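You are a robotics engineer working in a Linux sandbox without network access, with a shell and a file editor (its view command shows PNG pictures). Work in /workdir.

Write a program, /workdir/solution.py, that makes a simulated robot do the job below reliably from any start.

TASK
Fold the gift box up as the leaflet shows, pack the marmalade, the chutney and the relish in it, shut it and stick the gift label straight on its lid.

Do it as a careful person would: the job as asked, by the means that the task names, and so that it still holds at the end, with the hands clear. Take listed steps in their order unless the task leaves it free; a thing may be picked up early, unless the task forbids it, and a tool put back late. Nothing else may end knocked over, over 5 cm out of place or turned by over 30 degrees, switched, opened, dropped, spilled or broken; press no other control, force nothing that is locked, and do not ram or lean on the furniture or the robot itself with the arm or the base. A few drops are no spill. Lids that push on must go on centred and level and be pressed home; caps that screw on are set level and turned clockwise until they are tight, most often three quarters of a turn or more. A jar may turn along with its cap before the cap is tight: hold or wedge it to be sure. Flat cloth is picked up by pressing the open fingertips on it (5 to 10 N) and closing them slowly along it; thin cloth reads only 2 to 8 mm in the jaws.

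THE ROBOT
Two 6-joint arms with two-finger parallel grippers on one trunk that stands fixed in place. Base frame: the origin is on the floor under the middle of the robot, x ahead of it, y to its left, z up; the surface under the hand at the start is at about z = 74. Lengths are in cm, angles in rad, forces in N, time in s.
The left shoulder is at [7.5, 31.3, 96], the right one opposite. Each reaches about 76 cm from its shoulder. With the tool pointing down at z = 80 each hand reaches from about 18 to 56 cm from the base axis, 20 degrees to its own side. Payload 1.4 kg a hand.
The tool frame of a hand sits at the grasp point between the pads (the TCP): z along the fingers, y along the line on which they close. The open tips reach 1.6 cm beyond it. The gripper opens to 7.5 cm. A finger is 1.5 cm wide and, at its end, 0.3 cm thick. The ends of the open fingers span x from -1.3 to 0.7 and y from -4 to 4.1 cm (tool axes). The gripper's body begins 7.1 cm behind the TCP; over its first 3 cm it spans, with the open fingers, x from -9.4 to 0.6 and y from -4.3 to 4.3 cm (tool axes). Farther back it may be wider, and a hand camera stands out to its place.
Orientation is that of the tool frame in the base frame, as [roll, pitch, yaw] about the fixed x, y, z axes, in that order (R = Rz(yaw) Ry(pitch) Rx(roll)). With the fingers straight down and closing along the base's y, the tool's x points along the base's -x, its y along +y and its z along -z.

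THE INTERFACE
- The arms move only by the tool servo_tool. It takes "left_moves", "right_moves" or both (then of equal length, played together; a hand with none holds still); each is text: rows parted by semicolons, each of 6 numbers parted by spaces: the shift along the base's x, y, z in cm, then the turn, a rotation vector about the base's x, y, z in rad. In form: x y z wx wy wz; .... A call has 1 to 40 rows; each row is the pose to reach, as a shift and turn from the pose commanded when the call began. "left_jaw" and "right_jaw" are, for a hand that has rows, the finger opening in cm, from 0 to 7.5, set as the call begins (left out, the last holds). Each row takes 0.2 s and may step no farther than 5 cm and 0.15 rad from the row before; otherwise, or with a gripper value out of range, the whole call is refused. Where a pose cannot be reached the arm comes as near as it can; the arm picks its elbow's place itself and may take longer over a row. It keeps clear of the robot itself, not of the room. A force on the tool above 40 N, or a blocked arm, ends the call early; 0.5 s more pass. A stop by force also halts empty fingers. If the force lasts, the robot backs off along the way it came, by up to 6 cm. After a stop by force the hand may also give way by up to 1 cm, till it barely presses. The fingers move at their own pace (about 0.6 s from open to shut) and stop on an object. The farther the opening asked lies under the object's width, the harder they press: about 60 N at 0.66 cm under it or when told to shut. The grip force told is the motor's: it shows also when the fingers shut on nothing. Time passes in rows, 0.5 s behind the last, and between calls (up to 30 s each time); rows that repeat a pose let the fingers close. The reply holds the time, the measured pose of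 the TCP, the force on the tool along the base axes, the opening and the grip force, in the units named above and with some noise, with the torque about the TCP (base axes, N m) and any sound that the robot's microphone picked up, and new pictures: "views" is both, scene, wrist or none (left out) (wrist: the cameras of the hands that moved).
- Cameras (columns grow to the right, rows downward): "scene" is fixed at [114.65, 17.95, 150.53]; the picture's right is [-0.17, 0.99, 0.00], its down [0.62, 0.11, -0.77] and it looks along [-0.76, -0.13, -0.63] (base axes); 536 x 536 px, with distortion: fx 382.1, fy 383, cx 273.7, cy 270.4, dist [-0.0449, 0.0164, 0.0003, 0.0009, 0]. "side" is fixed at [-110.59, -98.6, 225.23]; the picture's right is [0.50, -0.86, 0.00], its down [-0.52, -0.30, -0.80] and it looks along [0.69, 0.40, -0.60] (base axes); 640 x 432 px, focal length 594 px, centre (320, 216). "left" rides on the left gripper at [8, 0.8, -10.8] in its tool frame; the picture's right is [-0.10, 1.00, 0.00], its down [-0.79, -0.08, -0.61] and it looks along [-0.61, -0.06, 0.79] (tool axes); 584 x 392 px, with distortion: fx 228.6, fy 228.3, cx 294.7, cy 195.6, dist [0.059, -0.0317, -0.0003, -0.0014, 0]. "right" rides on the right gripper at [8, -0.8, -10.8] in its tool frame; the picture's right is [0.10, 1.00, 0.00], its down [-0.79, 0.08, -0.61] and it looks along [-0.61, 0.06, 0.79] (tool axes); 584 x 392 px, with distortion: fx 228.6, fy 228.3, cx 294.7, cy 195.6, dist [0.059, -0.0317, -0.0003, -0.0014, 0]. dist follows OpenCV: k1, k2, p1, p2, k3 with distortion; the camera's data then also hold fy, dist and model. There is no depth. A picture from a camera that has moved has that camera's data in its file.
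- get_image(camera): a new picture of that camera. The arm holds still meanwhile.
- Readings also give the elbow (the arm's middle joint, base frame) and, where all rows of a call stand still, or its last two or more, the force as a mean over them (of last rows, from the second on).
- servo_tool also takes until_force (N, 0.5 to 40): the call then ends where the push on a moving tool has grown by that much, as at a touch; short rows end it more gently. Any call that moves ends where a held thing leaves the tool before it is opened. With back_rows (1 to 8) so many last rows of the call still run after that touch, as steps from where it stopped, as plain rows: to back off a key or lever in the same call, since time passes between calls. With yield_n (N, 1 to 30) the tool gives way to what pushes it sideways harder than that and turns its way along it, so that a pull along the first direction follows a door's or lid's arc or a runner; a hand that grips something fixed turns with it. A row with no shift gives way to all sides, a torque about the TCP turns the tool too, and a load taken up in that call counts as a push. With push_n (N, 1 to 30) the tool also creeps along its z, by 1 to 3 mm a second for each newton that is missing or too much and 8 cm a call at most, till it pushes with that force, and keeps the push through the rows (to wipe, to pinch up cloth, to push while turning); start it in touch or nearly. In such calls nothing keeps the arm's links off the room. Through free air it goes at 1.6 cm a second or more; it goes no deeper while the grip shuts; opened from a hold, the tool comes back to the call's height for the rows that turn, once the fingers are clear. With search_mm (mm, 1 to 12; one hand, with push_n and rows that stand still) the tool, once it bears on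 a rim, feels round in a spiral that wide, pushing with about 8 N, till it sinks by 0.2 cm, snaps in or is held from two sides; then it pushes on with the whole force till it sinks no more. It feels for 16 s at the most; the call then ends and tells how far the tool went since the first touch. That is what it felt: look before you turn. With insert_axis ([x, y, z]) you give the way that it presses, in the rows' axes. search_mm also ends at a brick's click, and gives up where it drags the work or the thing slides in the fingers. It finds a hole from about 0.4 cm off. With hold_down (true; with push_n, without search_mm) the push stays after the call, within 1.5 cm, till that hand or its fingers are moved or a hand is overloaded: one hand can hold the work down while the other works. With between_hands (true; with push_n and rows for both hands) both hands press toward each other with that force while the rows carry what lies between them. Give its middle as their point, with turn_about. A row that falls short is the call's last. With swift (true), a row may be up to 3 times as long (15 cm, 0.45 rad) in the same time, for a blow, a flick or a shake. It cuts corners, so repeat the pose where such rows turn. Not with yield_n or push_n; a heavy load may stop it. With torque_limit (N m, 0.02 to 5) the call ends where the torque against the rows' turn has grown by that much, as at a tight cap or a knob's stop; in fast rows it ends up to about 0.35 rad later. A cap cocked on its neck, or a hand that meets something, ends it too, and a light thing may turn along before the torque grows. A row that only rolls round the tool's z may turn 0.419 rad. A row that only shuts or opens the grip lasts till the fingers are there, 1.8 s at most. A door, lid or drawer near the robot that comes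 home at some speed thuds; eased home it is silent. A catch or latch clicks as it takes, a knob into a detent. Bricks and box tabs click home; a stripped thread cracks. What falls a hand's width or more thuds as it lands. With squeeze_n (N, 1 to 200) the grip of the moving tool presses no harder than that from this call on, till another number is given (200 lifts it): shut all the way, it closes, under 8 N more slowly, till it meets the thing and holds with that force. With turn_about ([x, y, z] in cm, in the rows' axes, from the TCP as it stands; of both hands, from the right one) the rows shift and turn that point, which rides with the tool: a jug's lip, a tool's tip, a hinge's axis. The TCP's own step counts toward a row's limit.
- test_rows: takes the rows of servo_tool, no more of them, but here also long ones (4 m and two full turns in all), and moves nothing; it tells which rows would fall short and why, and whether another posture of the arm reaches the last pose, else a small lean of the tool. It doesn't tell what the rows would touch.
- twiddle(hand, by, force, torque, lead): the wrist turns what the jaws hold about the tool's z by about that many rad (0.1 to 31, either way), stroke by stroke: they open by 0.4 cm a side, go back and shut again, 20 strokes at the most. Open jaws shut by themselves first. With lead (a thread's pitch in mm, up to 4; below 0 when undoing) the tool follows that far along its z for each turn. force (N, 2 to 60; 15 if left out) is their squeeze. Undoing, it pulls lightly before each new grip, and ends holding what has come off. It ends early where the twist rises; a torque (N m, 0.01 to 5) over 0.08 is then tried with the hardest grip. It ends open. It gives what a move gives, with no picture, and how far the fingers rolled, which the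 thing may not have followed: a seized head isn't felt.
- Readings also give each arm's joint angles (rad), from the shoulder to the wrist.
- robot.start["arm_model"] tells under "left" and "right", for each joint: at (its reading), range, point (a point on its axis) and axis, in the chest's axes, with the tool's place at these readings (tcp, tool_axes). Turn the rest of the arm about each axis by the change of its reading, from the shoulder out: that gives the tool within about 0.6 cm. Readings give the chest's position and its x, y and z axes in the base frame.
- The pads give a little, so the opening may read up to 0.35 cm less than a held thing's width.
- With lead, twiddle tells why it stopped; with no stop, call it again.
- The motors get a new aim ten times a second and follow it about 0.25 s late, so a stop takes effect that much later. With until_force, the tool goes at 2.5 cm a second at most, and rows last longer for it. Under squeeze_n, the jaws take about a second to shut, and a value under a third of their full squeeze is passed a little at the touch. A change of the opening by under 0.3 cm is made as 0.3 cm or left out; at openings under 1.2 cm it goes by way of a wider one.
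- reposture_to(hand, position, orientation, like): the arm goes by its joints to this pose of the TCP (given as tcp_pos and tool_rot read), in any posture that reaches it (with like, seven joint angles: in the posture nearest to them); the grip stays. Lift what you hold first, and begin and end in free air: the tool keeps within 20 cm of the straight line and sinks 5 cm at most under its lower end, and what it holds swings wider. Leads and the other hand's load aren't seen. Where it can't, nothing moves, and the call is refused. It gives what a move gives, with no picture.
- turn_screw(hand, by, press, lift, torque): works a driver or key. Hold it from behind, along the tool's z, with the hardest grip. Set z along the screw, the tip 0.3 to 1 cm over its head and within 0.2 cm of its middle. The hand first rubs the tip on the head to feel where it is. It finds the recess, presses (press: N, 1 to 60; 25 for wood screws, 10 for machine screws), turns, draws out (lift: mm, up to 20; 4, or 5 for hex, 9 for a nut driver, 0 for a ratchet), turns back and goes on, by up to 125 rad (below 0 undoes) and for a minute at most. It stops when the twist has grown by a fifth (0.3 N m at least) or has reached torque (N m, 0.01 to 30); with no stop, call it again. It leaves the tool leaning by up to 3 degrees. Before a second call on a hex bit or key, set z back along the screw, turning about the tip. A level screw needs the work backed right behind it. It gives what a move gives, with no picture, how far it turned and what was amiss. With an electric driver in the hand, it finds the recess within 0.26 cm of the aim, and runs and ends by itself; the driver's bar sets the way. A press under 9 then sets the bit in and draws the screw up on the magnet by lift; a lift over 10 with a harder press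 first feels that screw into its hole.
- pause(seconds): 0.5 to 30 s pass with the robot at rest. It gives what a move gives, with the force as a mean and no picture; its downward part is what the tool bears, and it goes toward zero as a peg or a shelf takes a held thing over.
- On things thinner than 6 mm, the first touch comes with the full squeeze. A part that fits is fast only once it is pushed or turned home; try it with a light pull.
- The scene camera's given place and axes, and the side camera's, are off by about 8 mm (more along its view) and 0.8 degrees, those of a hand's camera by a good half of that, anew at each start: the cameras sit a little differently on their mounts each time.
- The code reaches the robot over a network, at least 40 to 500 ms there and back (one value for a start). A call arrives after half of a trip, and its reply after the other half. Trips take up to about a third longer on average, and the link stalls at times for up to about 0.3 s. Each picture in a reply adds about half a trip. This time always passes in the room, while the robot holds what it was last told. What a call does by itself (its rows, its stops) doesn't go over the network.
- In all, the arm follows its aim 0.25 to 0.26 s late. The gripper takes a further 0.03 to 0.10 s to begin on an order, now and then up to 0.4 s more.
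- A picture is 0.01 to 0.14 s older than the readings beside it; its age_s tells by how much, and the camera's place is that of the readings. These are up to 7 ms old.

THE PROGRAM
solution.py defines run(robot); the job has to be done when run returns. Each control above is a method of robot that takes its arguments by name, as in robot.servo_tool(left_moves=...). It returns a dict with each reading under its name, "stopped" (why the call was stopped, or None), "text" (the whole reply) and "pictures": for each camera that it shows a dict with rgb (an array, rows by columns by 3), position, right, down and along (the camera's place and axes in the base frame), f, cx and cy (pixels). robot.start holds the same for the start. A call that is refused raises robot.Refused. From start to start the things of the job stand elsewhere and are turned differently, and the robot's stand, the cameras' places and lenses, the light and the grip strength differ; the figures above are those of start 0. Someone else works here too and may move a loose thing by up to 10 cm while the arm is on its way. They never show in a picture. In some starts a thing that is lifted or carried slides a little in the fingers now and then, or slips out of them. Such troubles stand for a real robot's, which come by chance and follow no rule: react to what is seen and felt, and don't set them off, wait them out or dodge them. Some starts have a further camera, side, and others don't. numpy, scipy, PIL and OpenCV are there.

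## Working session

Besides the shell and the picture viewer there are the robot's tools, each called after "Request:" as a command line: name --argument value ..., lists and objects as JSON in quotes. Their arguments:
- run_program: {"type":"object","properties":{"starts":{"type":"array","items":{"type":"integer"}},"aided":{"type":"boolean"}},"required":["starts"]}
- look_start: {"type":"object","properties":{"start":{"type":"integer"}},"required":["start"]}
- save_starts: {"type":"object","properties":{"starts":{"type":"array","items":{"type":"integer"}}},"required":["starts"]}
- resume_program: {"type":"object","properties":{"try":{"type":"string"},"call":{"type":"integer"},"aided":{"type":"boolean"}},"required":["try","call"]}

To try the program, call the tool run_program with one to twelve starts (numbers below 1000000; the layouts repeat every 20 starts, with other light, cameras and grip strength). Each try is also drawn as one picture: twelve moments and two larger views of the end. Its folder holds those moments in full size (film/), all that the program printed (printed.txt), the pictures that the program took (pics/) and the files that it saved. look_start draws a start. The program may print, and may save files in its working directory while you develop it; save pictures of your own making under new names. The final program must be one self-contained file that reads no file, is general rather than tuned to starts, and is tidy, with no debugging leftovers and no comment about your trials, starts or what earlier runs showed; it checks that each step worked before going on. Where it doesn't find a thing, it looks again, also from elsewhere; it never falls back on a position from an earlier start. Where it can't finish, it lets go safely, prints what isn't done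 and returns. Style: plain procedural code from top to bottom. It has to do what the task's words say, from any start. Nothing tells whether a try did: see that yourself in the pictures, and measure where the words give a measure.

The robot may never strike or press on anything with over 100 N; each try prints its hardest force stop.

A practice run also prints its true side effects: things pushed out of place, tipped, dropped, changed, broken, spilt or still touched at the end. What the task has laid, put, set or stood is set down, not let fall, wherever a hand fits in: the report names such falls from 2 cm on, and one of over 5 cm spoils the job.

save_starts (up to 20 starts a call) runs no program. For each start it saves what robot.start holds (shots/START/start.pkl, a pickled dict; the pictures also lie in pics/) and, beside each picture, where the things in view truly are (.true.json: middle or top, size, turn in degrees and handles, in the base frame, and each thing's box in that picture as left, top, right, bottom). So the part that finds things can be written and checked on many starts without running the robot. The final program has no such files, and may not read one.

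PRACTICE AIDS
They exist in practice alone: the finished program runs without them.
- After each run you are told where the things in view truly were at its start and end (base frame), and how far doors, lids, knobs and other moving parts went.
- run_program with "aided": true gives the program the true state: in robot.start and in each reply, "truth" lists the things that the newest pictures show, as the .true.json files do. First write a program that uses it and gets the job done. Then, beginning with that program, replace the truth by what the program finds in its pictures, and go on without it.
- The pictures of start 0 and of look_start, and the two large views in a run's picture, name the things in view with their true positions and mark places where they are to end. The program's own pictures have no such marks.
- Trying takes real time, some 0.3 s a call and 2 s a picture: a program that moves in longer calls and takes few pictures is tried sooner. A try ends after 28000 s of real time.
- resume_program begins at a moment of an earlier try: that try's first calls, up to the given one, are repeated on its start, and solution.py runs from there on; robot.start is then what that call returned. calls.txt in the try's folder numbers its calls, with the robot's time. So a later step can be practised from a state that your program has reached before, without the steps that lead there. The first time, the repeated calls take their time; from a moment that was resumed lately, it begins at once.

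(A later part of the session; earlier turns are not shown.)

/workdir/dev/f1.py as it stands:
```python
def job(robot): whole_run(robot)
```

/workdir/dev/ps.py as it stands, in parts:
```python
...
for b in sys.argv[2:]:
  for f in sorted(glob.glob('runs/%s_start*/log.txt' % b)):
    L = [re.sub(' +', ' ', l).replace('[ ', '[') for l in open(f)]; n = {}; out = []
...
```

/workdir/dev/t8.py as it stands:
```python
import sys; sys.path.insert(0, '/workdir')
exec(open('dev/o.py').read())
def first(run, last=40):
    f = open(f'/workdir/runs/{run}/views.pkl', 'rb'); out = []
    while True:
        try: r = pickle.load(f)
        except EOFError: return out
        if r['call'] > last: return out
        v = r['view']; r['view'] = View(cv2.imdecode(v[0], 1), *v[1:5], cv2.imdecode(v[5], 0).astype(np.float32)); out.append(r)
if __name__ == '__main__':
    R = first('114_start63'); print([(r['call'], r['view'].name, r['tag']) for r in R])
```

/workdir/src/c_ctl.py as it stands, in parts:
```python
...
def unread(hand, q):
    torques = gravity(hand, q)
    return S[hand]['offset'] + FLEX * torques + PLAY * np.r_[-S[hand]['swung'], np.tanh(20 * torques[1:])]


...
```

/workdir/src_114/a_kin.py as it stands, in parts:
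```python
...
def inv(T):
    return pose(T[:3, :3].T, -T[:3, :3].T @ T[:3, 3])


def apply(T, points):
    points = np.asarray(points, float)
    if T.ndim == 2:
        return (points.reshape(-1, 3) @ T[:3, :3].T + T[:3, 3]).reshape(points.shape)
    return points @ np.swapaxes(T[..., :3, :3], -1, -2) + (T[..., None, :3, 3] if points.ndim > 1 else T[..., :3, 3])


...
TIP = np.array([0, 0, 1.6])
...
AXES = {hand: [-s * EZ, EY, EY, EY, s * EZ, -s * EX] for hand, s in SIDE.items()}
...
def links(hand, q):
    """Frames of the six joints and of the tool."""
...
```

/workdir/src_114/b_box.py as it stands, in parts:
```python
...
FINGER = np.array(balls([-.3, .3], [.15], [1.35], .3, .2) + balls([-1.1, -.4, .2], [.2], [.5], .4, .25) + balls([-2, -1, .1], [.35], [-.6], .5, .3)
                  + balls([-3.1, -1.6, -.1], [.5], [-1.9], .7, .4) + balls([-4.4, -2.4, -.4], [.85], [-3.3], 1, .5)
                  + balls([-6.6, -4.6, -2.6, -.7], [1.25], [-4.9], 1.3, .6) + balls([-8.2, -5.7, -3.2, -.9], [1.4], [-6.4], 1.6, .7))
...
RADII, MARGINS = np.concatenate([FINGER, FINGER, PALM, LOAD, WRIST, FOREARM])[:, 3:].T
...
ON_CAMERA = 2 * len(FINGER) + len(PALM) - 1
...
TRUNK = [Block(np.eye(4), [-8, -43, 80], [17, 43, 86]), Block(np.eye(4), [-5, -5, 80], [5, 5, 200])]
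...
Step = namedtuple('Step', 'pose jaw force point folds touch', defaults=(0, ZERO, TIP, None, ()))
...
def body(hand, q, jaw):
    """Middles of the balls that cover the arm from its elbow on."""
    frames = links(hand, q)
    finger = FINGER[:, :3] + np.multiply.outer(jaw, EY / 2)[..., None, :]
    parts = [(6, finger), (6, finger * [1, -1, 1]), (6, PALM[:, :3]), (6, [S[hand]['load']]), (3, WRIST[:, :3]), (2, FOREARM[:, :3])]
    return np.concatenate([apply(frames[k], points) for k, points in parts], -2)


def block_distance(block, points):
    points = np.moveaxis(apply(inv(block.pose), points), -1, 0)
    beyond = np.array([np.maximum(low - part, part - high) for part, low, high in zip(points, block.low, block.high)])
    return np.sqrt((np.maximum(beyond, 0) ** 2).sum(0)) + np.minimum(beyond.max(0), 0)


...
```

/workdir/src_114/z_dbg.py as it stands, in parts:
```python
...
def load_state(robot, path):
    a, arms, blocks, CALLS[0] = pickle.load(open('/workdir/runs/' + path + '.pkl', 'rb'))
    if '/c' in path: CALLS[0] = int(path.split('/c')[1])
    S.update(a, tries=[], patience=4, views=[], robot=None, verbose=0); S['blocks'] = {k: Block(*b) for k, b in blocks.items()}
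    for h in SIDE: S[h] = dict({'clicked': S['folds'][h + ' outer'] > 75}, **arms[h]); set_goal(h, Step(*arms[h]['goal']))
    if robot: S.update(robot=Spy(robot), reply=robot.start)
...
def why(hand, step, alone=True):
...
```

```bash
cd /workdir && cat src/b_box.py
```

```text
# ---------------------------------------------------------------- the blank
# The box's frame: x from the front wall to the back wall, y to the left, z up from the table.

CARD = 0.28
Panel = namedtuple('Panel', 'parent hinge out corners')  # as it lies flat: a point of its crease, the way from there, its outline


def whole(half):
    return half + [(x, -y) for x, y in half[::-1] if y]


def cut_blank():
    panels = {'base': (None, (0, 0), EX, whole([(-5.65, 9.82), (5.65, 9.82)])),
              'front': ('base', (-5.65, 0), -EX, whole([(-12.1, 9.49), (-5.65, 9.49)])),
              'back': ('base', (5.65, 0), EX, whole([(5.65, 9.49), (12.13, 9.49)])),
              'lid': ('back', (12.13, 0), EX, whole([(12.13, 8.72), (23.13, 8.72)])),
              'tuck': ('lid', (23.13, 0), EX, whole([(23.13, 8.25), (26.9, 8.25), (27.9, 7.98), (28.63, 7.25), (28.9, 6.25)]))}
    ear = [(6.1, 9.49), (6.1, 14.25), (6.5, 14.67), (10.27, 14.67), (11.78, 12.1), (11.9, 9.49)]
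    wing = [(12.4, 8.72), (12.85, 10.45), (13.9, 11.93), (15.4, 13.15), (17.1, 14.25), (20.42, 14.25), (22.4, 8.72)]
    for side, s in SIDE.items():
        for name, parent, x, corners in [('front ear', 'front', -5.65, [(-x, y) for x, y in ear[::-1]]), ('back ear', 'back', 5.65, ear), ('wing', 'lid', 12.13, wing),
                                         ('outer', 'base', 0, [(-5.77, 9.82), (-5.77, 16.33), (5.77, 16.33), (5.77, 9.82)]),
                                         ('top', side + ' outer', 0, [(-5.39, 16.33), (-5.39, 17), (5.39, 17), (5.39, 16.33)]),
                                         ('inner', side + ' top', 0, [(-5.39, 17), (-5.09, 23.2), (5.09, 23.2), (5.39, 17)])]:
            panels[side + ' ' + name] = (parent, (x, s * corners[0][1]), s * EY, [(x, s * y) for x, y in corners[::s]])
    return {name: Panel(parent, np.r_[hinge, CARD / 2], out, np.array(corners)) for name, (parent, hinge, out, corners) in panels.items()}


PANELS = cut_blank()


@lru_cache(4096)
def hinged(name, degrees):
    panel = PANELS[name]
    return placed(turn([panel.out[1], -panel.out[0], 0], degrees * DEG), panel.hinge, panel.hinge)


def panel_frames(changes=None):
    """For each panel, the pose that takes it from the flat blank to where it is; changes may give other folds (degrees) and another 'box' pose."""
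    folds = {**S['folds'], 'box': S['box'], **(changes or {})}
    frames = {None: folds['box']}
    for name, panel in PANELS.items():
        frames[name] = frames[panel.parent] @ hinged(name, folds[name])
    del frames[None]
    return frames


def crease(name, changes=None):
    """Frame on a panel's crease: x along the unfolded panel, y along the crease, z to the side that it folds to."""
    panel = PANELS[name]
    return panel_frames(changes)[panel.parent] @ pose(np.array([panel.out, np.cross(EZ, panel.out), EZ]).T, panel.hinge)


def lying(least=0.97):
    """The panels that are about level."""
    return tuple(name for name, frame in panel_frames().items() if abs(frame[2, 2]) > least)


def folded(degrees):
    return turn(-EY, np.asarray(degrees) * DEG)


def edge_normals(corners):
    along = unit(np.roll(corners, -1, 0) - corners)
    return np.c_[-along[:, 1], along[:, 0]]


def outside(corners, points):
    """About how far points lie outside a convex, clockwise outline."""
    normals = edge_normals(corners)
    beyond = normals @ np.reshape(points[..., :2], (-1, 2)).T - (corners * normals).sum(1)[:, None]
    return beyond.max(0).reshape(points.shape[:-1])


def panel_length(name):
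    return ((PANELS[name].corners - PANELS[name].hinge[:2]) @ PANELS[name].out[:2]).max()


def roll(side):
    """How far a side's inner wall is turned against its outer wall."""
    return S['folds'][side + ' top'] + S['folds'][side + ' inner']


def locked(side):
    return S[side]['clicked'] and S['folds'][side + ' outer'] > 75


def shut():
    return bool(S['folds']['lid'] > 78)


def fast(name):
    """Whether a crease that is hard to see is held at a right angle by the locked sides."""
    side = name.split()[0]
    return all(map(locked, SIDE)) if name in ('front', 'back') else side in SIDE and locked(side) and name.endswith(('ear', 'top', 'inner'))


def rest_after(name, degrees):
    """Where a panel springs back to from an angle."""
    return max(S['folds'][name], 0.58 * (degrees - 14)) if degrees >= 0 else min(S['folds'][name], 0.58 * (degrees + 14))


def resistance(name, degrees, farthest=None):
    """The torque, in N cm, with which a crease resists being held at an angle, also on the way back from a farther one; it softens as it takes a set."""
    panel, rest = PANELS[name], rest_after(name, farthest or degrees)
    return np.ptp(panel.corners @ panel.out[1::-1]) * (np.interp(abs(rest), [0, 27], [0.073, 0.0125]) * (degrees - rest) + 0.08 * np.sign(degrees - (farthest or rest)))


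def note_fold(name, degrees):
    S['folds'][name] = rest_after(name, degrees)


# ---------------------------------------------------------------- room to move

def balls(xs, ys, zs, radius, margin):
    return [(x, y, z, radius, margin) for x in xs for y in ys for z in zs]


FINGER = np.array(balls([-.3, .3], [.15], [1.35], .3, .2) + balls([-1.1, -.4, .2], [.2], [.5], .4, .25) + balls([-2, -1, .1], [.35], [-.6], .5, .3)
                  + balls([-3.1, -1.6, -.1], [.5], [-1.9], .7, .4) + balls([-4.4, -2.4, -.4], [.85], [-3.3], 1, .5)
                  + balls([-6.6, -4.6, -2.6, -.7], [1.25], [-4.9], 1.3, .6) + balls([-8.2, -5.7, -3.2, -.9], [1.4], [-6.4], 1.6, .7))
PALM = np.array(balls([-8, -5.6, -3.2, -.9], [-2.9, 0, 2.9], [-7.4], 1.7, .7) + balls([-4.4], [0], [-10.5, -13.5, -16.6], 3.3, .9)
                + balls([0, 2, 4, 6], [0], [-12.4], 1.2, .9) + balls([8.6], [0], [-11.8], 2.1, .9))
WRIST = np.array([(3.7, 0, 1, 3.6, 1.2), (3.2, 0, 6.5, 3.8, 1.2), (7.4, 0, 6.5, 4.1, 1.2)])
FOREARM = np.array([(0, 0, 0, 6.5, 1.2), (4.5, 0, 5, 5.2, 1.2), (24.5, 0, 6, 4.5, 1.2)] + balls([8, 12, 16, 20], [0], [6], 3.8, 1.2))
LOAD = np.array([(-4.4, 0, -12, 3.1, 1)])  # while the hand is empty, this ball lies within it
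RADII, MARGINS = np.concatenate([FINGER, FINGER, PALM, LOAD, WRIST, FOREARM])[:, 3:].T
ON_FINGER = np.arange(len(RADII)) < 2 * len(FINGER)
ON_CAMERA = 2 * len(FINGER) + len(PALM) - 1
BULKY = (RADII > 0.9) | (RADII < 0.35)
Block = namedtuple('Block', 'pose low high')
TRUNK = [Block(np.eye(4), [-8, -43, 80], [17, 43, 86]), Block(np.eye(4), [-5, -5, 80], [5, 5, 200])]

# A tool pose, the jaws' opening, the push and the tool's point that gives it, the folds that differ there and the panels that the fingers may touch.
Step = namedtuple('Step', 'pose jaw force point folds touch', defaults=(0, ZERO, TIP, None, ()))


def other(hand):
    return 'left' if hand == 'right' else 'right'


def body(hand, q, jaw):
    """Middles of the balls that cover the arm from its elbow on."""
    frames = links(hand, q)
    finger = FINGER[:, :3] + np.multiply.outer(jaw, EY / 2)[..., None, :]
    parts = [(6, finger), (6, finger * [1, -1, 1]), (6, PALM[:, :3]), (6, [S[hand]['load']]), (3, WRIST[:, :3]), (2, FOREARM[:, :3])]
    return np.concatenate([apply(frames[k], points) for k, points in parts], -2)


def block_distance(block, points):
    points = np.moveaxis(apply(inv(block.pose), points), -1, 0)
    beyond = np.array([np.maximum(low - part, part - high) for part, low, high in zip(points, block.low, block.high)])
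    return np.sqrt((np.maximum(beyond, 0) ** 2).sum(0)) + np.minimum(beyond.max(0), 0)


def panel_distance(name, frame, points):
    points = apply(inv(frame), points)
    return np.hypot(np.maximum(outside(PANELS[name].corners, points), 0), points[..., 2] - CARD / 2) - CARD / 2


def arms_gap(middles, others):
    these = middles[..., BULKY, :]
    gaps = (cdist(others[BULKY], these.reshape(-1, 3)) - RADII[BULKY, None]).min(0)
    return (gaps.reshape(these.shape[:-1]) - RADII[BULKY]).min(-1)


def bodies(hand, step):
    """The arm's balls as they truly are and as they are commanded, and the least margin to a joint's limit."""
    q, margin = ik(hand, step.pose)
    middles = body(hand, q, step.jaw)
    q = q - S[hand]['offset'] + (give(hand, q, step.force, step.point) if np.any(step.force) else 0)
    aimed = apply(inv(S[hand]['base']), body(hand, q, step.jaw))
    return middles, aimed, np.minimum(margin, np.minimum(q - Q_LOW, Q_HIGH - q).min(-1))


def arms_slack(these, those):
    return np.minimum(arms_gap(these[0], those[0]) - 1.5, arms_gap(these[1], those[1]) - 2.5)


def card_slack(middles, frames, touch):
    gaps = [panel_distance(name, frame, middles) + (name in touch) * ON_FINGER * 9 for name, frame in frames.items()]
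    return (np.min(gaps, 0) - RADII - MARGINS).min(-1)


def slack(hand, step, alone=False):
    """Room to spare, in cm, for a step or a stack of like steps; below 0 the arm is too near to something or to a limit."""
    middles, aimed, margin = bodies(hand, step)
    gaps = np.min([middles[..., 2] - TABLE + 0.6 * ON_FINGER] + [block_distance(block, middles) - S['caution'] for block in S['blocks'].values()], 0)
    own = np.linalg.norm(aimed[..., ON_CAMERA, None, :] - aimed[..., -len(FOREARM):, :], axis=-1) - RADII[ON_CAMERA] - FOREARM[:, 3]
    borne = 1 - outside(S['table'], step.pose[..., :3, 3]) + 999 * (np.asarray(step.force)[..., 2] > -5)
    return np.min([(gaps - RADII - MARGINS).min(-1), borne, card_slack(middles, panel_frames(step.folds), step.touch), 20 * margin - 1 - S['caution'], own.min(-1) - 0.5]
                  + [(block_distance(block, points) - RADII).min(-1) - 0.8 - S['caution'] for block in TRUNK for points in (middles, aimed)]
                  + ([] if alone else [arms_slack((middles, aimed), S[other(hand)]['body'])]), 0)


def slack_of_reachable(hand, step, wanted=True, alone=False):
    spare = np.full(len(step.pose), -9.0)
    able = wanted & (ik(hand, step.pose)[1] > 0.04)
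    if able.any():
        parts = [np.asarray(part)[able] if np.ndim(part) > plain else part for part, plain in zip(step, (2, 0, 1, 1))]
        spare[able] = slack(hand, Step(*parts, *step[4:]), alone)
    return spare


def tightness(spare):
    return np.exp(-2 * np.maximum(spare, -8))


def rate(hand, plans, alone):
    """The room that each of several plans with like steps has at each step; alone leaves the other arm aside."""
    spare = [np.zeros(len(plans))]
    for steps in zip(*plans):
        stack = Step(*(np.array(part) for part in list(zip(*steps))[:4]), *steps[0][4:])
        spare.append(slack_of_reachable(hand, stack, spare[-1] > -2, alone))
    return np.array(spare[1:])


def joint_distance(a, b):
    return np.linalg.norm((a - b) * [40, 40, 35, 25, 20, 10], axis=-1)


def joint_line(a, b, spacing):
    return np.linspace(a, b, int(joint_distance(a, b) / spacing) + 2)[1:]


def find_way(hand, start, goal, jaw):
    """Joint angles to pass through on a free way: two random trees are grown till they meet, and the corners are cut."""
    def spare(q):
        return slack(hand, Step(fk(hand, q), jaw))
    ends = [(q, spare(q) - 0.15) for q in (start, goal)]

    def free(a, b):
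        q = joint_line(a, b, 1.0)
        return (spare(q) >= np.min([np.minimum(room + 0.06 * joint_distance(q, end), 1.0) for end, room in ends], 0)).all()
    if free(start, goal):
        return [goal]
    chance = np.random.default_rng(0)
    trees = [[[start]], [[goal]]]
    for count in range(3000):
        tree, far_tree = trees[count % 2], trees[1 - count % 2]
        branch = tree[chance.integers(len(tree))]
        size = chance.choice([2, 5, 10])
        T = fk(hand, branch[-1])
        q, margin = ik(hand, pose(rotvec(chance.normal(0, 0.03 * size, 3)) @ T[:3, :3], T[:3, 3] + size * (chance.normal(0, 0.7, 3) + 0.6 * EZ)))
        if margin < 0.1 or not free(branch[-1], q):
            continue
        tree.append(branch + [q])
        for far in sorted(far_tree, key=lambda far: joint_distance(far[-1], q))[:3]:
            if free(q, far[-1]):
                way = (tree[-1] + far[::-1])[::-1 if count % 2 else 1]
                short, at = [], 0
                while at < len(way) - 1:
                    at = next(k for k in range(len(way) - 1, at, -1) if k == at + 1 or free(way[at], way[k]))
                    short.append(way[at])
                return short
    raise Trouble('the %s hand finds no free way' % hand)
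```

```bash
cd /workdir && grep -h '!! stopped' runs/1[01]*_start*/log.txt -H | sed -E 's/ +/ /g; s/runs\///; s/\/log.txt//; s/the force on the tool passed its limit/F/' | cut -c1-150; cat src/a_kin.py | sed -n 1,150p
```

```text
101_start7:234 !! stopped stopped in row 23 (right hand): the held thing left the tool; the commanded pose is now the measured
102_start10:76 !! stopped stopped in row 19 (left hand): F at 40 N (the readings are from
102_start10:651 !! stopped stopped in row 3 (left hand): F at 68 N (the readings are from 
102_start12:520 !! stopped stopped in row 2 (left hand): the held thing left the tool; the commanded pose is now the measured o
102_start12:527 !! stopped stopped in row 4 (left hand): the held thing left the tool; the commanded pose is now the measured o
102_start12:620 !! stopped stopped in row 1 (left hand): F at 42 N (the readings are from 
102_start5:94 !! stopped stopped in row 18 (left hand): F at 40 N (the readings are from
102_start8:482 !! stopped stopped in row 4 (right hand): the held thing left the tool; the commanded pose is now the measured 
102_start8:518 !! stopped stopped in row 3 (right hand): F at 43 N (the readings are from
102_start8:557 !! stopped stopped in row 2 (right hand): the held thing left the tool; the commanded pose is now the measured 
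102_start8:593 !! stopped stopped in row 3 (right hand): F at 42 N (the readings are from
102_start8:634 !! stopped stopped in row 2 (right hand): F at 45 N (the readings are from
107_start0:476 !! stopped stopped in row 10 (left hand): F at 40 N (the readings are from
107_start0:481 !! stopped stopped in row 3 (right hand): the held thing left the tool; the commanded pose is now the measured 
107_start0:484 !! stopped stopped in row 10 (left hand): the held thing left the tool; the commanded pose is now the measured 
107_start1:434 !! stopped stopped in row 8 (left hand): the held thing left the tool; the commanded pose is now the measured o
107_start1:493 !! stopped stopped in row 11 (left hand): F at 41 N (the readings are from
107_start10:420 !! stopped stopped in row 9 (left hand): the held thing left the tool; the commanded pose is now the measured o
107_start10:478 !! stopped stopped in row 10 (left hand): F at 43 N (the readings are from
107_start10:483 !! stopped stopped in row 17 (right hand): the held thing left the tool; the commanded pose is now the measured
107_start11:349 !! stopped stopped in row 30 (right hand): F at 62 N (the readings are fro
107_start11:359 !! stopped stopped in row 23 (right hand): F at 55 N (the readings are fro
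107_start11:513 !! stopped stopped in row 10 (left hand): the arm was blocked; the commanded pose is now the measured one
107_start11:518 !! stopped stopped in row 13 (right hand): the held thing left the tool; the commanded pose is now the measured
107_start12:395 !! stopped stopped in row 9 (left hand): the held thing left the tool; the commanded pose is now the measured o
107_start12:454 !! stopped stopped in row 10 (left hand): F at 41 N (the readings are from
107_start12:480 !! stopped stopped in row 6 (left hand): the held thing left the tool; the commanded pose is now the measured o
107_start13:403 !! stopped stopped in row 9 (left hand): the held thing left the tool; the commanded pose is now the measured o
107_start13:461 !! stopped stopped in row 10 (left hand): F at 42 N (the readings are from
107_start13:473 !! stopped stopped in row 4 (right hand): the held thing left the tool; the commanded pose is now the measured 
107_start13:474 !! stopped stopped (right hand): the held thing left the tool; the commanded pose is now the measured one
107_start13:483 !! stopped stopped in row 4 (left hand): the held thing left the tool; the commanded pose is now the measured o
107_start14:497 !! stopped stopped in row 1 (left hand): F at 40 N (the readings are from 
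107_start14:580 !! stopped stopped in row 13 (right hand): F at 50 N (the readings are fro
107_start14:596 !! stopped stopped in row 12 (right hand): F at 48 N (the readings are fro
107_start14:647 !! stopped stopped in row 10 (left hand): F at 41 N (the readings are from
107_start14:652 !! stopped stopped in row 14 (left hand): the held thing left the tool; the commanded pose is now the measured 
107_start5:374 !! stopped stopped in row 5 (left hand): the held thing left the tool; the commanded pose is now the measured o
107_start6:351 !! stopped stopped in row 4 (left hand): the held thing left the tool; the commanded pose is now the measured o
107_start6:409 !! stopped stopped in row 11 (left hand): F at 42 N (the readings are from
107_start6:421 !! stopped stopped in row 6 (right hand): the held thing left the tool; the commanded pose is now the measured 
107_start7:365 !! stopped stopped in row 12 (right hand): F at 48 N (the readings are fro
107_start7:381 !! stopped stopped in row 13 (right hand): F at 48 N (the readings are fro
107_start7:397 !! stopped stopped in row 13 (right hand): F at 50 N (the readings are fro
107_start7:413 !! stopped stopped in row 13 (right hand): F at 50 N (the readings are fro
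107_start7:464 !! stopped stopped in row 10 (left hand): F at 41 N (the readings are from
107_start7:469 !! stopped stopped in row 4 (right hand): the held thing left the tool; the commanded pose is now the measured 
107_start7:479 !! stopped stopped in row 8 (left hand): the held thing left the tool; the commanded pose is now the measured o
107_start8:314 !! stopped stopped in row 13 (left hand): F at 47 N (the readings are from
107_start8:330 !! stopped stopped in row 13 (left hand): F at 48 N (the readings are from
107_start8:346 !! stopped stopped in row 13 (left hand): F at 46 N (the readings are from
107_start8:418 !! stopped stopped in row 8 (right hand): the held thing left the tool; the commanded pose is now the measured 
107_start8:442 !! stopped stopped in row 13 (left hand): F at 46 N (the readings are from
107_start8:458 !! stopped stopped in row 13 (left hand): F at 47 N (the readings are from
107_start8:474 !! stopped stopped in row 13 (left hand): F at 47 N (the readings are from
107_start8:490 !! stopped stopped in row 12 (left hand): F at 48 N (the readings are from
107_start9:451 !! stopped stopped in row 10 (left hand): the arm was blocked; the commanded pose is now the measured one
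107_start9:463 !! stopped stopped in row 8 (right hand): the held thing left the tool; the commanded pose is now the measured 
108_start15:212 !! stopped in row 17 (left hand): F at 40 [ 0.85 1.1 0. 1.02 0.99 1.04 -0.45]
108_start19:549 !! stopped in row 2 (left hand): F at 40 [0.92 0.7 0. 1.74 0.56 2.35 0.86]
108_start9:394 !! stopped in row 2 (left hand): F at 40 [1.01 0.84 0. 1.52 0.46 2.25 0.51]
111_start23:334 !! stopped in row 8 (right hand): F at 40 [ 0.29 1.14 0. 0.89 0.9 1.39 -0.78]
113_start40:292 !! stopped in row 27 (right hand): F at 6 [ 0.01 0.26 0. 2.85 -0.15 0.81 -1.69]
113_start42:809 !! stopped in row 1 (right hand): F at 68 [-0.55 0.28 0. 2.79 -0.78 1.57 -1.56]
114_start47:710 !! stopped in row 1 (right hand): F at 54 [-0.38 -0.2 0. 2.88 -0.21 1.48 -1.71]
114_start53:296 !! stopped in row 36 (right hand): F at 4 [ 0.34 0.43 0. 2.92 -0.84 0.97 -1.39]
114_start57:391 !! stopped in row 10 (left hand): F at 40 [0.37 0.29 0. 1.71 0.85 1.5 0.41]
114_start57:447 !! stopped in row 2 (right hand): F at 51 [0.67 0.78 0. 1.62 0.49 1.92 0.6 ]
"""Folds the gift box, packs the three jars, shuts the lid and sticks the label on it."""
import re
from collections import namedtuple
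from contextlib import suppress
from copy import deepcopy
from functools import lru_cache, partial
from itertools import groupby

import cv2
import numpy as np
from scipy.optimize import least_squares
from scipy.spatial.distance import cdist
from scipy.spatial.transform import Rotation

DEG = np.pi / 180
TABLE = 74.0
SIDE = {'left': 1, 'right': -1}
EX, EY, EZ = np.eye(3)
ZERO = np.zeros(3)
S = {}  # what is known of the robot and of the things on the table


class Trouble(Exception):
    """A step could not be done."""


# ---------------------------------------------------------------- poses

def unit(v):
    return np.asarray(v, float) / np.linalg.norm(v, axis=-1, keepdims=True)


def wrap(angle):
    return (angle + np.pi) % (2 * np.pi) - np.pi


def turn(axis, angle):
    """Rotation matrix, or a stack of them, about a unit axis."""
    angle = np.asarray(angle, float)[..., None, None]
    K = np.array([[0, -axis[2], axis[1]], [axis[2], 0, -axis[0]], [-axis[1], axis[0], 0]])
    return np.eye(3) + np.sin(angle) * K + (1 - np.cos(angle)) * (K @ K)


def rotvec(v):
    return cv2.Rodrigues(np.asarray(v, float))[0]


def logrot(R):
    return Rotation.from_matrix(R).as_rotvec()


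def pose(R, p):
    T = np.zeros(np.broadcast_shapes(np.shape(R)[:-2], np.shape(p)[:-1]) + (4, 4))
    T[..., :3, :3], T[..., :3, 3], T[..., 3, 3] = R, p, 1
    return T


def shift(p):
    return pose(np.eye(3), p)


def on_table(x, y, yaw):
    return pose(turn(EZ, yaw), [x, y, TABLE])


def heading(T):
    return np.arctan2(T[1, 0], T[0, 0])


def inv(T):
    return pose(T[:3, :3].T, -T[:3, :3].T @ T[:3, 3])


def apply(T, points):
    points = np.asarray(points, float)
    if T.ndim == 2:
        return (points.reshape(-1, 3) @ T[:3, :3].T + T[:3, 3]).reshape(points.shape)
    return points @ np.swapaxes(T[..., :3, :3], -1, -2) + (T[..., None, :3, 3] if points.ndim > 1 else T[..., :3, 3])


def nudge(T, x):
    return T @ pose(rotvec(x[3:]), x[:3])


def placed(R, p, point):
    """The pose with axes R that has its own point at p."""
    return pose(R, p - R @ np.asarray(point, float))


# ---------------------------------------------------------------- the arms' kinematics

DOWN = np.diag([-1., 1., -1.])
TIP = np.array([0, 0, 1.6])
Q_LOW = np.array([-2.583, -1.536, 0.035, -1.536, 0.035, -2.059])
Q_HIGH = np.array([3.019, 2.059, 3.054, 1.536, 3.107, 2.059])
AXES = {hand: [-s * EZ, EY, EY, EY, s * EZ, -s * EX] for hand, s in SIDE.items()}
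MASSES = [(1, 1.24, [0, 0, 13.2]), (2, 0.85, [12.2, 0, 5.4]), (3, 0.46, [5.8, 0, 3]), (4, 0.35, [3.5, 0, 0]), (5, 0.75, [9, 0, 0])]
STIFFNESS = np.array([8000., 8000, 8000, 1000, 1000, 1000])  # N cm per rad


def links(hand, q):
    """Frames of the six joints and of the tool."""
    places = [[6, 30 * SIDE[hand], 96], [2, 0, 0], [0, 0, 26.4], [24.5, 0, 6], [7.4, 0, 0], [0, 0, 0]]
    frames = [S[hand]['base']]
    for j, zero in enumerate([0, 0, np.pi / 2, 0, np.pi / 2, 0]):
        frames.append(frames[-1] @ pose(turn(AXES[hand][j], q[..., j] - zero), places[j]))
    return frames[1:] + [frames[-1] @ pose(turn(EY, np.pi / 2), [16.63, 0, -4.4])]


def fk(hand, q):
    return links(hand, q)[-1]


def ik(hand, T):
    """Joint angles for tool poses, and the least margin to a limit (below 0: out of reach)."""
    s, T = SIDE[hand], inv(S[hand]['base']) @ T
    x, y, z = np.moveaxis(apply(T, [-4.4, 0, -16.63]) - [6, 30 * s, 96], -1, 0)
    yaw = np.arctan2(y, x)
    R = turn(EZ, -yaw) @ T[..., :3, :3] @ turn(EY, -np.pi / 2)
    pitch = wrap(np.arctan2(-R[..., 2, 0], R[..., 0, 0]) - np.pi / 2) + np.pi / 2
    aside = np.arcsin(np.clip(R[..., 1, 0], -1, 1))
    R = turn(EZ, -aside) @ turn(EY, -pitch) @ R
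    roll = np.arctan2(R[..., 2, 1], R[..., 1, 1])
    out, up = np.hypot(x, y) - 2 - 7.4 * np.cos(pitch), z + 7.4 * np.sin(pitch)
    upper, fore, span = 26.4, np.hypot(24.5, 6), np.hypot(out, up)
    bend = np.arccos(np.clip((span ** 2 - upper ** 2 - fore ** 2) / (2 * upper * fore), -1, 1))
    shoulder = np.arctan2(out, up) - np.arctan2(fore * np.sin(bend), upper + fore * np.cos(bend))
    elbow = bend + np.arctan2(6, 24.5)
    q = np.stack([-s * yaw, shoulder, elbow, pitch - shoulder - elbow + np.pi / 2, np.pi / 2 + s * aside, -s * roll], -1)
    return q, np.minimum(np.minimum(q - Q_LOW, Q_HIGH - q).min(-1), (upper + fore - span) / 10)


def give(hand, q, force, point):
    """How far the joints give when a point of the tool pushes with a force."""
    frames = links(hand, q)
    at = (frames[6][..., :3, :3] @ np.asarray(point)[..., None])[..., 0] + frames[6][..., :3, 3]
    torques = [(np.cross(at - T[..., :3, 3], force) * (T[..., :3, :3] @ axis)).sum(-1) for T, axis in zip(frames, AXES[hand])]
    return np.stack(torques, -1) / STIFFNESS


def gravity(hand, q):
    """Torques of the arm's own weight, in N m."""
    frames, torques = links(hand, q), np.zeros(6)
    for k, mass, middle in MASSES:
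        for j in range(1, k + 1):
            axis, arm = frames[j][:3, :3] @ AXES[hand][j], apply(frames[k], middle) - frames[j][:3, 3]
            torques[j] += 0.0981 * mass * (arm[0] * axis[1] - arm[1] * axis[0])
    return torques
```

```bash
cd /workdir && ./mk dev/f1.py && cat > dev/t11.py <<'EOF'
exec(open('dev/t8.py').read().split("if __name__")[0])
for run, call, q in [('113_start40', 292, [0.01, 0.26, 2.85, -0.15, 0.81, -1.69]), ('113_start42', 809, [-0.55, 0.28, 2.79, -0.78, 1.57, -1.56]), ('114_start47', 710, [-0.38, -0.2, 2.88, -0.21, 1.48, -1.71]), ('114_start53', 296, [0.34, 0.43, 2.92, -0.84, 0.97, -1.39])]:
    c = max(int(p.split('/c')[-1][:-4]) for p in glob.glob(f'runs/{run}/c[0-9]*.pkl') if int(p.split('/c')[-1][:-4]) < call)
    load_state(None, f'{run}/c{c}'); h = 'right'; q = np.array(q); q = q + unread(h, q)
    b = body(h, q, 0); n = 2 * len(FINGER); F = links(h, q)
    print(run, 'tip', apply(F[-1], TIP), 'z', F[-1][:3, 2], 'x', F[-1][:3, 0], 'elbow', F[2][:3, 3], 'w1', F[3][:3, 3], 'w2', F[4][:3, 3], 'cam', b[ON_CAMERA])
    d = block_distance(TRUNK[0], b) - RADII; print('   platform', d.min().round(1), d.argmin() - n, b[d.argmin()], why(h, Step(F[-1])))
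    J = np.array([np.r_[np.cross(T[:3, :3] @ a, F[-1][:3, 3] - T[:3, 3]) / 100, T[:3, :3] @ a] for T, a in zip(F, AXES[h])])
    print('   N per Nm', np.linalg.norm(np.linalg.inv(J)[:3], axis=0))
EOF
python3 dev/t11.py; for r in "113_start40 292" "113_start42 809" "114_start47 710" "114_start53 296"; do set -- $r; sed -n "$(($2-1)),$(($2+1))p" runs/$1/calls.txt | cut -c1-200; done
```

```text
113_start40 tip [ 25.89 -20.71  74.5 ] z [ 0.16  0.68 -0.71] x [ 0.23 -0.73 -0.65] elbow [ 13.36 -30.17 121.78] w1 [ 20.33 -30.02  97.54] w2 [ 22.06 -29.98  90.34] cam [ 25.74 -36.13  78.47]
   platform 1.2 2 [ 19.9  -21.22  85.33] trunk#46 0.40
   N per Nm [ 5.84  7.5   4.32 10.34  1.28  7.78]
113_start42 tip [ 33.67 -53.15  82.58] z [ 0.69 -0.42 -0.58] x [-0.52 -0.85 -0.  ] elbow [ 11.31 -34.62 121.49] w1 [ 18.19 -38.58  97.55] w2 [ 23.35 -41.67  93.23] cam [ 19.87 -54.79  90.36]
   platform 6.3 14 [ 23.37 -41.69  93.22] feeder#0 1.15
   N per Nm [4.41 6.91 4.06 7.23 3.55 2.61]
114_start47 tip [ 32.21 -43.48  82.32] z [ 0.59 -0.17 -0.79] x [-0.26 -0.97  0.01] elbow [  2.75 -28.58 121.42] w1 [ 18.24 -34.52 102.43] w2 [ 22.51 -36.15  96.6 ] cam [ 22.   -49.52  92.95]
   platform 6.3 11 [ 24.88 -40.52  87.59] feeder#1 0.86
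   N per Nm [5.69 7.84 4.02 8.21 3.45 4.53]
114_start53 tip [ 30.22 -14.16  74.51] z [ 0.27  0.71 -0.65] x [ 0.48 -0.69 -0.55] elbow [ 17.84 -25.68 119.9 ] w1 [ 18.9  -25.44  94.7 ] w2 [ 23.12 -24.03  88.79] cam [ 30.65 -29.55  78.54]
   platform 2.8 2 [ 21.51 -15.48  83.22] table#1 0.53
   N per Nm [ 5.51  8.59  4.06 10.24  3.25  5.48]
291 552.5 s get_image
292 581.7 s servo_tool
293 582.6 s reposture_to
808 1560.2 s servo_tool
809 1561.4 s servo_tool
810 1562.2 s reposture_to
709 1371.1 s servo_tool
710 1372.2 s servo_tool
711 1373.1 s reposture_to
295 576.7 s get_image
296 589.8 s servo_tool
297 590.8 s reposture_to
```

```bash
cd /workdir && cat src/j_label.py; grep -h -A4 'take the label' runs/11[34]_start*/log.txt | grep -v 'lay the\|^--' | sed -E 's/ +/ /g; s/(\([-0-9. ]+z[-+0-9]+ x[-+0-9]+\)) \(.*/\1/; s/at at \[[^]]*\]//; s/rot \[[^]]*\]//; s/ at \[[^]]*\]//' | cut -c1-80 | paste -sd' ' | sed 's/[0-9]* take the/\ntake the/g' | cut -c1-230
```

```text
# ---------------------------------------------------------------- the label

LABEL_SEAT = np.array([0.15, -2.2, 6.62])
PEEL_EDGE = pose(turn(EZ, np.pi), [-1.5, 0, 0])
NO_SLIP = np.eye(4)
NIPS = [(lean, flip) for lean in range(-40, 41, 10) for flip in (1, -1)]  # how the fingers may lie on the label


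def label_grip(label, stance, jaw, out=0, up=0, back=0):
    """The step in which the fingers reach over the near end of a label."""
    tilt, lean, flip = stance
    frame = label @ PEEL_EDGE
    tip = apply(frame, [out, 0, up] + (1.1 + back) * folded(tilt) @ EZ)
    return Step(placed(across(frame, tilt, lean, flip), tip, pad_end(lean, flip, 0)), jaw, touch=ON_LID)


def seek_label(hand):
    for away in ([-2, 0, 18], [-4, 0, 32], [-2, 0, 18], [2, 0, 20]):
        label = S['blocks']['feeder'].pose
        views = [look_at(hand, label[:3, 3], away)]
        label, fit = find_label(views, label); log('label', fit, label[:3, 3] - TRUTH['gift label']['centre'] if TRUTH else '', (heading(label) / DEG - TRUTH['gift label']['yaw'] + 90) % 360 - 180 if TRUTH else '')
        if fit > 0.5:
            return note_label(label)
        label, fit = find_feeder(views)
        if fit > 0.5:
            note_label(label)
    raise Trouble('the label is not to be found')


def taking_plan(hand, nip):
    """Steps that grip the label's free end and peel it off the feeder, and their cost."""
    def plan(tilt):
        grip, jaw = partial(label_grip, S['blocks']['feeder'].pose, (tilt, *nip)), 1.7 + 5.5 * np.cos(tilt * DEG)
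        return [grip(jaw, back=4), grip(jaw, back=np.interp(tilt, [-60, -38], [0, -0.4])), grip(0, -0.5, 3), grip(0, -1.5, 8)]
    tilts = np.array([-38, -45, -53, -60, -68])
    return best_plans(hand, [plan(tilt) for tilt in tilts], 0.0008 * (tilts + 75) ** 2 + 0.012 * abs(nip[0]), 'take the label')[0]


def laying_plan(hand, nip, slip=NO_SLIP):
    """Steps that set the label's far end on the lid, lay it down and let go of it, and their cost."""
    def plan(tilt):
        grip, slopes = partial(label_grip, S['box'] @ shift(LABEL_SEAT) @ inv(slip), (tilt, *nip)), np.array([1, 1, 0.5, 0]) * (90 + tilt) * DEG
        return [grip(0, 5.75 * (np.cos(a) - 1), 5.75 * np.sin(a) + up) for a, up in zip(slopes, (3.5, 0, 0, 0))] + [grip(1, up=0.3), grip(1, up=0.3, out=4)]
    tilts = range(-73, -37, 7)
    return best_plans(hand, [plan(tilt) for tilt in tilts], [0.01 * tilt for tilt in tilts], 'lay the label')[0]


def label_slip(hand, nip):
    """How the label has slid in the fingers, if the other hand's camera plainly shows that it has."""
    meant, helper = where(hand) @ inv(label_grip(np.eye(4), (-90, *nip), 0).pose), other(hand)
    view = look_at(helper, meant[:3, 3], S['box'][:3, :3] @ [4, 2 * SIDE[helper], 20])
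    off, fit = find_label([view._replace(pose=inv(meant) @ view.pose)], np.eye(4)); log('hover', off[:2, 3], heading(off) / DEG, fit, apply(inv(meant), TRUTH['gift label']['centre']) if TRUTH else '')
    return off if fit > 0.5 and (abs(heading(off)) > 6 * DEG or abs(off[1, 3]) > 1.4) else NO_SLIP


def press_label(hand, steps):
    """The other hand presses the label on while this one lets go of it, and then all over."""
    helper = other(hand)
    holds, spare = presses(helper, LABEL_SEAT[:2] + [[0.8, 0], [2.2, 1.2 * SIDE[helper]]], [], 8, LABEL_SEAT[2])
    room = np.min([arms_slack(bodies(helper, holds), bodies(hand, step)) for step in steps], 0)
    astray = np.linalg.norm(apply(holds.pose, NAIL) - apply(S['box'], LABEL_SEAT), axis=1)
    best = np.argmin(tightness(spare) + 3 * tightness(room / 3) + 0.7 * holds.pose[:, 2, 2] + 0.3 * astray)
    T = holds.pose[best]; say('press', helper, min(spare[best], room[best]), Step(T))
    if room[best] < (-1.3 if S['robot'] else -0.5):
        raise Trouble('the hands have no room side by side')
    travel({helper: [Step(shift(2 * EZ) @ T)]})
    move({helper: [Step(T), Step(T, force=holds.force)]}, pace=0.5); probe(helper, 'press')
    S[hand]['laden'] = False
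    move({hand: steps}, pace=0.4); label_now('free')
    park(hand)
    dabs = [Step(T), Step(shift(1.8 * EZ) @ T)]
    for x, y in [(2.8, -1.7), (2.8, 1.7), (0, 1.7), (0, -1.7), (-2.8, -1.7), (-2.8, 1.7)]:
        at = placed(T[:3, :3], apply(S['box'], LABEL_SEAT + [x, y, 0.3]), NAIL)
        dabs += [Step(shift(1.8 * EZ) @ at), Step(at)] + [Step(at, force=holds.force)] * 2 + [Step(at), Step(shift(1.8 * EZ) @ at)]
    move({helper: dabs}); label_now('done')


def move_label(hand):
    if S['robot']:
        seek_label(hand)
    OFF.append(1)  # dbg
    nip = cheapest(NIPS, partial(taking_plan, hand), partial(laying_plan, hand))
    OFF.pop(); log('nip', nip)  # dbg
    take, lay = taking_plan(hand, nip)[0], laying_plan(hand, nip)[0]
    travel({hand: take})
    move({hand: take[1:2]}, pace=0.6); probe(hand, 'at')
    set_jaw(hand, 0, 1, squeeze_n=200); probe(hand, 'shut')
    gap, S[hand]['laden'] = opening(hand), True
    move({hand: take[2:]}, pace=0.5); probe(hand, 'peeled')
    check(gap + opening(hand) > 0.015, 'the label is not in the hand')
    carry(hand, lay[:1], 6 * EZ); label_now('above')
    slip = label_slip(hand, nip) if S['robot'] else NO_SLIP
    if slip is not NO_SLIP or not box_unmoved(SIDE):
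        survey([other(hand)])
        lay = laying_plan(hand, nip, slip)[0]
        carry(hand, lay[:1], 6 * EZ)
    move({hand: lay[:4]}, pace=0.4); probe(hand, 'laid'); label_now('laid')
    press_label(hand, lay[4:])


def label_on_lid():
    """The label's pose against its place on the lid, if the last survey shows it there."""
    seat = S['box'] @ shift(LABEL_SEAT)
    label, fit = find_label([view for view in S['views'] if view.name in SIDE], seat); log('labelled', fit, inbox(label[:3, 3]), heading(inv(S['box']) @ label) / DEG)
    return inv(seat) @ label if fit > 0.3 else None



take the label r 1.81 (11.0 -38.2 7.9 z+8+1-3 x+2-9+0) 649  lag [-0.1 0.47 -0.39]  F [-3. -1. 3.] gap 3.8 0.1 650 shut lag [0.06 0.46 0.1 ]  F [-3. 0. 4.] gap 0.02 55.5 651 peeled lag [ 0.01 0.22 -0.09]  F [-0. -1. -5.] gap 0.02 5
take the label r 1.58 (7.3 -45.6 8.0 z+6+6-3 x-6+7+1) 613  lag [ 0.37 -0.16 0.29]  F [-3. 3. 2.] gap 3.81 0.0 614 shut lag [ 0.22 -0.18 -0.05]  F [-3. 4. 1.] gap 0.03 56.0 615 peeled lag [0.11 0.21 0.29]  F [-1. -0. -3.] gap 0.03 
take the label 673 ## 1213s move [40 -6 24] c0.8 n0 677 glance 0.37 [-0.14 -0.04] [ 0.03 -0.05] 679 slide lag [-0.46 -0.28 0.41]  F [2. 5. 9.] gap 0.0 34.7 679 slide lag [0.1 0.24 0.21]  F [-2. 1. 11.] gap 0.0 38.7 
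take the label r 1.81 (-39.0 -46.0 7.9 z+8-4-3 x+4+8+0) 691  lag [-0. -0.05 0.09]  F [-5. -3. -1.] gap 3.81 0.1 692 shut lag [-0.01 0.08 -0.07]  F [-5. -2. 1.] gap 0.03 49.8 693 peeled lag [ 0.03 -0.17 0.09]  F [-1. 1. -3.] gap 0.
take the label r 0.62 (-22.2 -46.3 8.2 z+4+5-6 x-5+7+2) 703 tight: step 4 of 6 right outer#36 0.04 705  lag [-0.01 -0.17 0.02]  F [-1. 0. 2.] gap 5.58 0.1 706 shut lag [ 0.06 -0.34 -0.66]  F [-3. -1. 4.] gap 0.04 58.9 
take the label r 1.76 (-8.5 -51.7 8.2 z+7+4-4 x-3+8+2) 698  lag [-0.16 0.21 -0.14]  F [-1. 6. 2.] gap 4.44 0.0 699 shut lag [-0.15 0.2 0. ]  F [-3. 4. 1.] gap 0.03 59.9 700 peeled lag [-0.02 -0.16 0.12]  F [-1. 0. -3.] gap 0.03 60
take the label r 2.16 (-2.9 -37.6 8.0 z+6-5-5 x-6-7+0) 673  lag [-0.34 -0.21 0.03]  F [-2. 1. 1.] gap 4.47 0.2 674 shut lag [-0.65 -0.16 -0.34]  F [-1. 1. 3.] gap 0.03 60.0 675 peeled lag [-0.09 -0.19 0.24]  F [-1. 1. -4.] gap 0.0
take the label r 2.01 (3.0 -49.3 8.1 z+7-3-5 x-3-8+0) 808  lag [-0.21 -0.05 -0.09]  F [-3. 2. 3.] gap 5.05 0.1 809 !! stopped in row 1 (right hand): the force on the tool passed its limit at  811 ## 1563s TROUBLE a move ended earl
take the label r 1.83 (-24.4 -49.2 8.0 z+5-6-5 x+7+6+0) 838  lag [ 0.03 0.35 -0.2 ]  F [-2. 2. 4.] gap 4.43 0.1 839 shut lag [ 0.03 0.28 -0.09]  F [-3. 2. 3.] gap 0.02 59.2 840 peeled lag [0.16 0.25 0.01]  F [-2. -2. -4.] gap 0.02
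take the label r 1.25 (-22.0 -35.5 8.1 z+7-1-5 x+1+9+0) 777  lag [ 0.07 0.01 -0.11]  F [-2. -1. 2.] gap 4.98 0.1 778 shut lag [ 0.11 -0.02 -0.39]  F [-5. 1. 6.] gap 0.02 51.9 779 peeled lag [ 0.06 -0.24 0.07]  F [-1. -0. -4.] gap 
take the label r 2.37 (-2.0 -40.1 8.1 z+7+0-5 x+1-9+0) 591  lag [-0.22 0.37 -0.27]  F [-3. -1. 3.] gap 5.04 0.1 592 shut lag [-0.14 0.54 -0.23]  F [-3. -0. 3.] gap 0.03 52.6 593 peeled lag [-0. 0.27 -0.1 ]  F [-2. -0. -4.] gap 0.0
take the label r 2.23 (-13.1 -49.0 8.1 z+5-2-7 x-3-9+0) 709  lag [0.3 0.03 0.23]  F [-3. -1. 1.] gap 6.02 0.0 710 !! stopped in row 1 (right hand): the force on the tool passed its limit at  712 ## 1374s TROUBLE a move ended early
take the label r 2.60 (-12.5 -49.3 8.1 z+5-2-7 x-3-8+0) 725  lag [-0.05 0.28 -0.09]  F [-3. -0. 1.] gap 6.02 0.1 726 shut lag [-0.14 0.26 -0.15]  F [-4. -0. 1.] gap 0.03 52.0 727 peeled lag [ 0.03 0.19 -0.05]  F [-0. -0. -4.] gap 
take the label r 1.35 (-0.4 -37.0 8.0 z+7-5-3 x-5-8+1) 680  lag [-0.5 -0.51 -0.15]  F [-2. 1. 4.] gap 3.8 0.1 681 shut lag [-0.5 -0.5 -0.12]  F [-2. 1. 3.] gap 0.02 60.0 682 peeled lag [-0.15 -0.31 0.09]  F [ 0. 1. -3.] gap 0.02 5
take the label r 1.86 (1.4 -38.0 8.0 z+5+6-3 x-7+6+1) 698  lag [ 0.11 -0.3 0.39]  F [ 2. -6. -2.] gap 3.8 0.0 699 shut lag [ 0.05 -0.31 -0.12]  F [-1. -4. -2.] gap 0.03 60.0 700 peeled lag [-0. -0.02 0.21]  F [-0. -2. -3.] gap 0.0
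take the label 760 ## 1408s move [42 0 16] c0.8 n0 764 glance 0.44 [-0.08 -0.04] [-0.15 -0.02] 766 slide lag [0.2 0.34 0.16]  F [3. 3. 6.] gap 0.0 44.5 766 slide lag [0.47 0.28 0.3 ]  F [-5. 3. 9.] gap 0.0 43.1 
take the label r 2.16 (-12.7 -37.4 8.0 z+8+2-5 x-2+9+0) 778  lag [ 0.03 0.08 -0.07]  F [-1. -1. 2.] gap 4.45 0.1 779 shut lag [0.04 0.19 0.12]  F [-1. -1. 3.] gap 0.03 56.1 780 peeled lag [0.15 0. 0.09]  F [-1. -2. -4.] gap 0.03 5
take the label 671 ## 1230s move [42 0 16] c0.8 n0 675 glance 0.39 [-0.18 0.02] [-0.26 -0.06] 677 slide lag [-0.48 0.2 -0.01]  F [1. 3. 7.] gap 0.0 44.2 677 slide lag [-0.76 0.58 -0.01]  F [ 1. 1. 11.] gap 0.0 45.5 
take the label r 1.81 (-11.4 -34.2 7.9 z+7+4-3 x-5+8+0) 689  lag [0.12 0.06 0.34]  F [-1. -2. 1.] gap 3.8 0.0 690 shut lag [ 0.12 0.08 -0.05]  F [-3. -0. 3.] gap 0.03 60.0 691 peeled lag [-0.01 0.05 0.07]  F [-1. 0. -2.] gap 0.03 
take the label r 1.43 (5.3 -42.1 8.1 z+6-1-6 x-2-9+0) 641  lag [-0.08 -0.4 0.16]  F [-3. 2. 2.] gap 5.54 0.1 642 shut lag [-0.33 -0.32 -0.06]  F [-4. 0. 2.] gap 0.02 59.8 643 peeled lag [-0.08 -0.11 0.08]  F [ 1. 1. -4.] gap 0.02 
take the label r 1.07 (0.1 -50.8 8.1 z+7+0-5 x-0-9-1) 645  lag [-0.04 0.27 -0.27]  F [-4. -0. 3.] gap 5.04 0.1 646 shut lag [-0.15 0.27 -0.26]  F [-4. -0. 2.] gap 0.04 52.7 647 peeled lag [0.1 0.21 0. ]  F [-1. -1. -4.] gap 0.04 5
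take the label 683 ## 1312s move [42 0 16] c0.8 n0 687 glance 0.37 [-0.02 -0.09] [-0.33 -0.03] 689 slide lag [ 0.06 -0.16 0.35]  F [4. 0. 7.] gap 0.0 45.8 689 slide lag [-1.26 0.05 -0.09]  F [-7. -2. 5.] gap 0.0 46.2 
take the label r 1.81 (-10.5 -40.2 7.9 z+8+3-3 x-3+9+0) 701  lag [ 0.05 0.05 -0.19]  F [-0. -1. 2.] gap 3.81 0.1 702 shut lag [ 0.13 -0.02 -0.14]  F [-2. -1. 2.] gap 0.03 60.0 703 peeled lag [ 0.16 0.06 -0.2 ]  F [-2. 1. -4.] gap 
```

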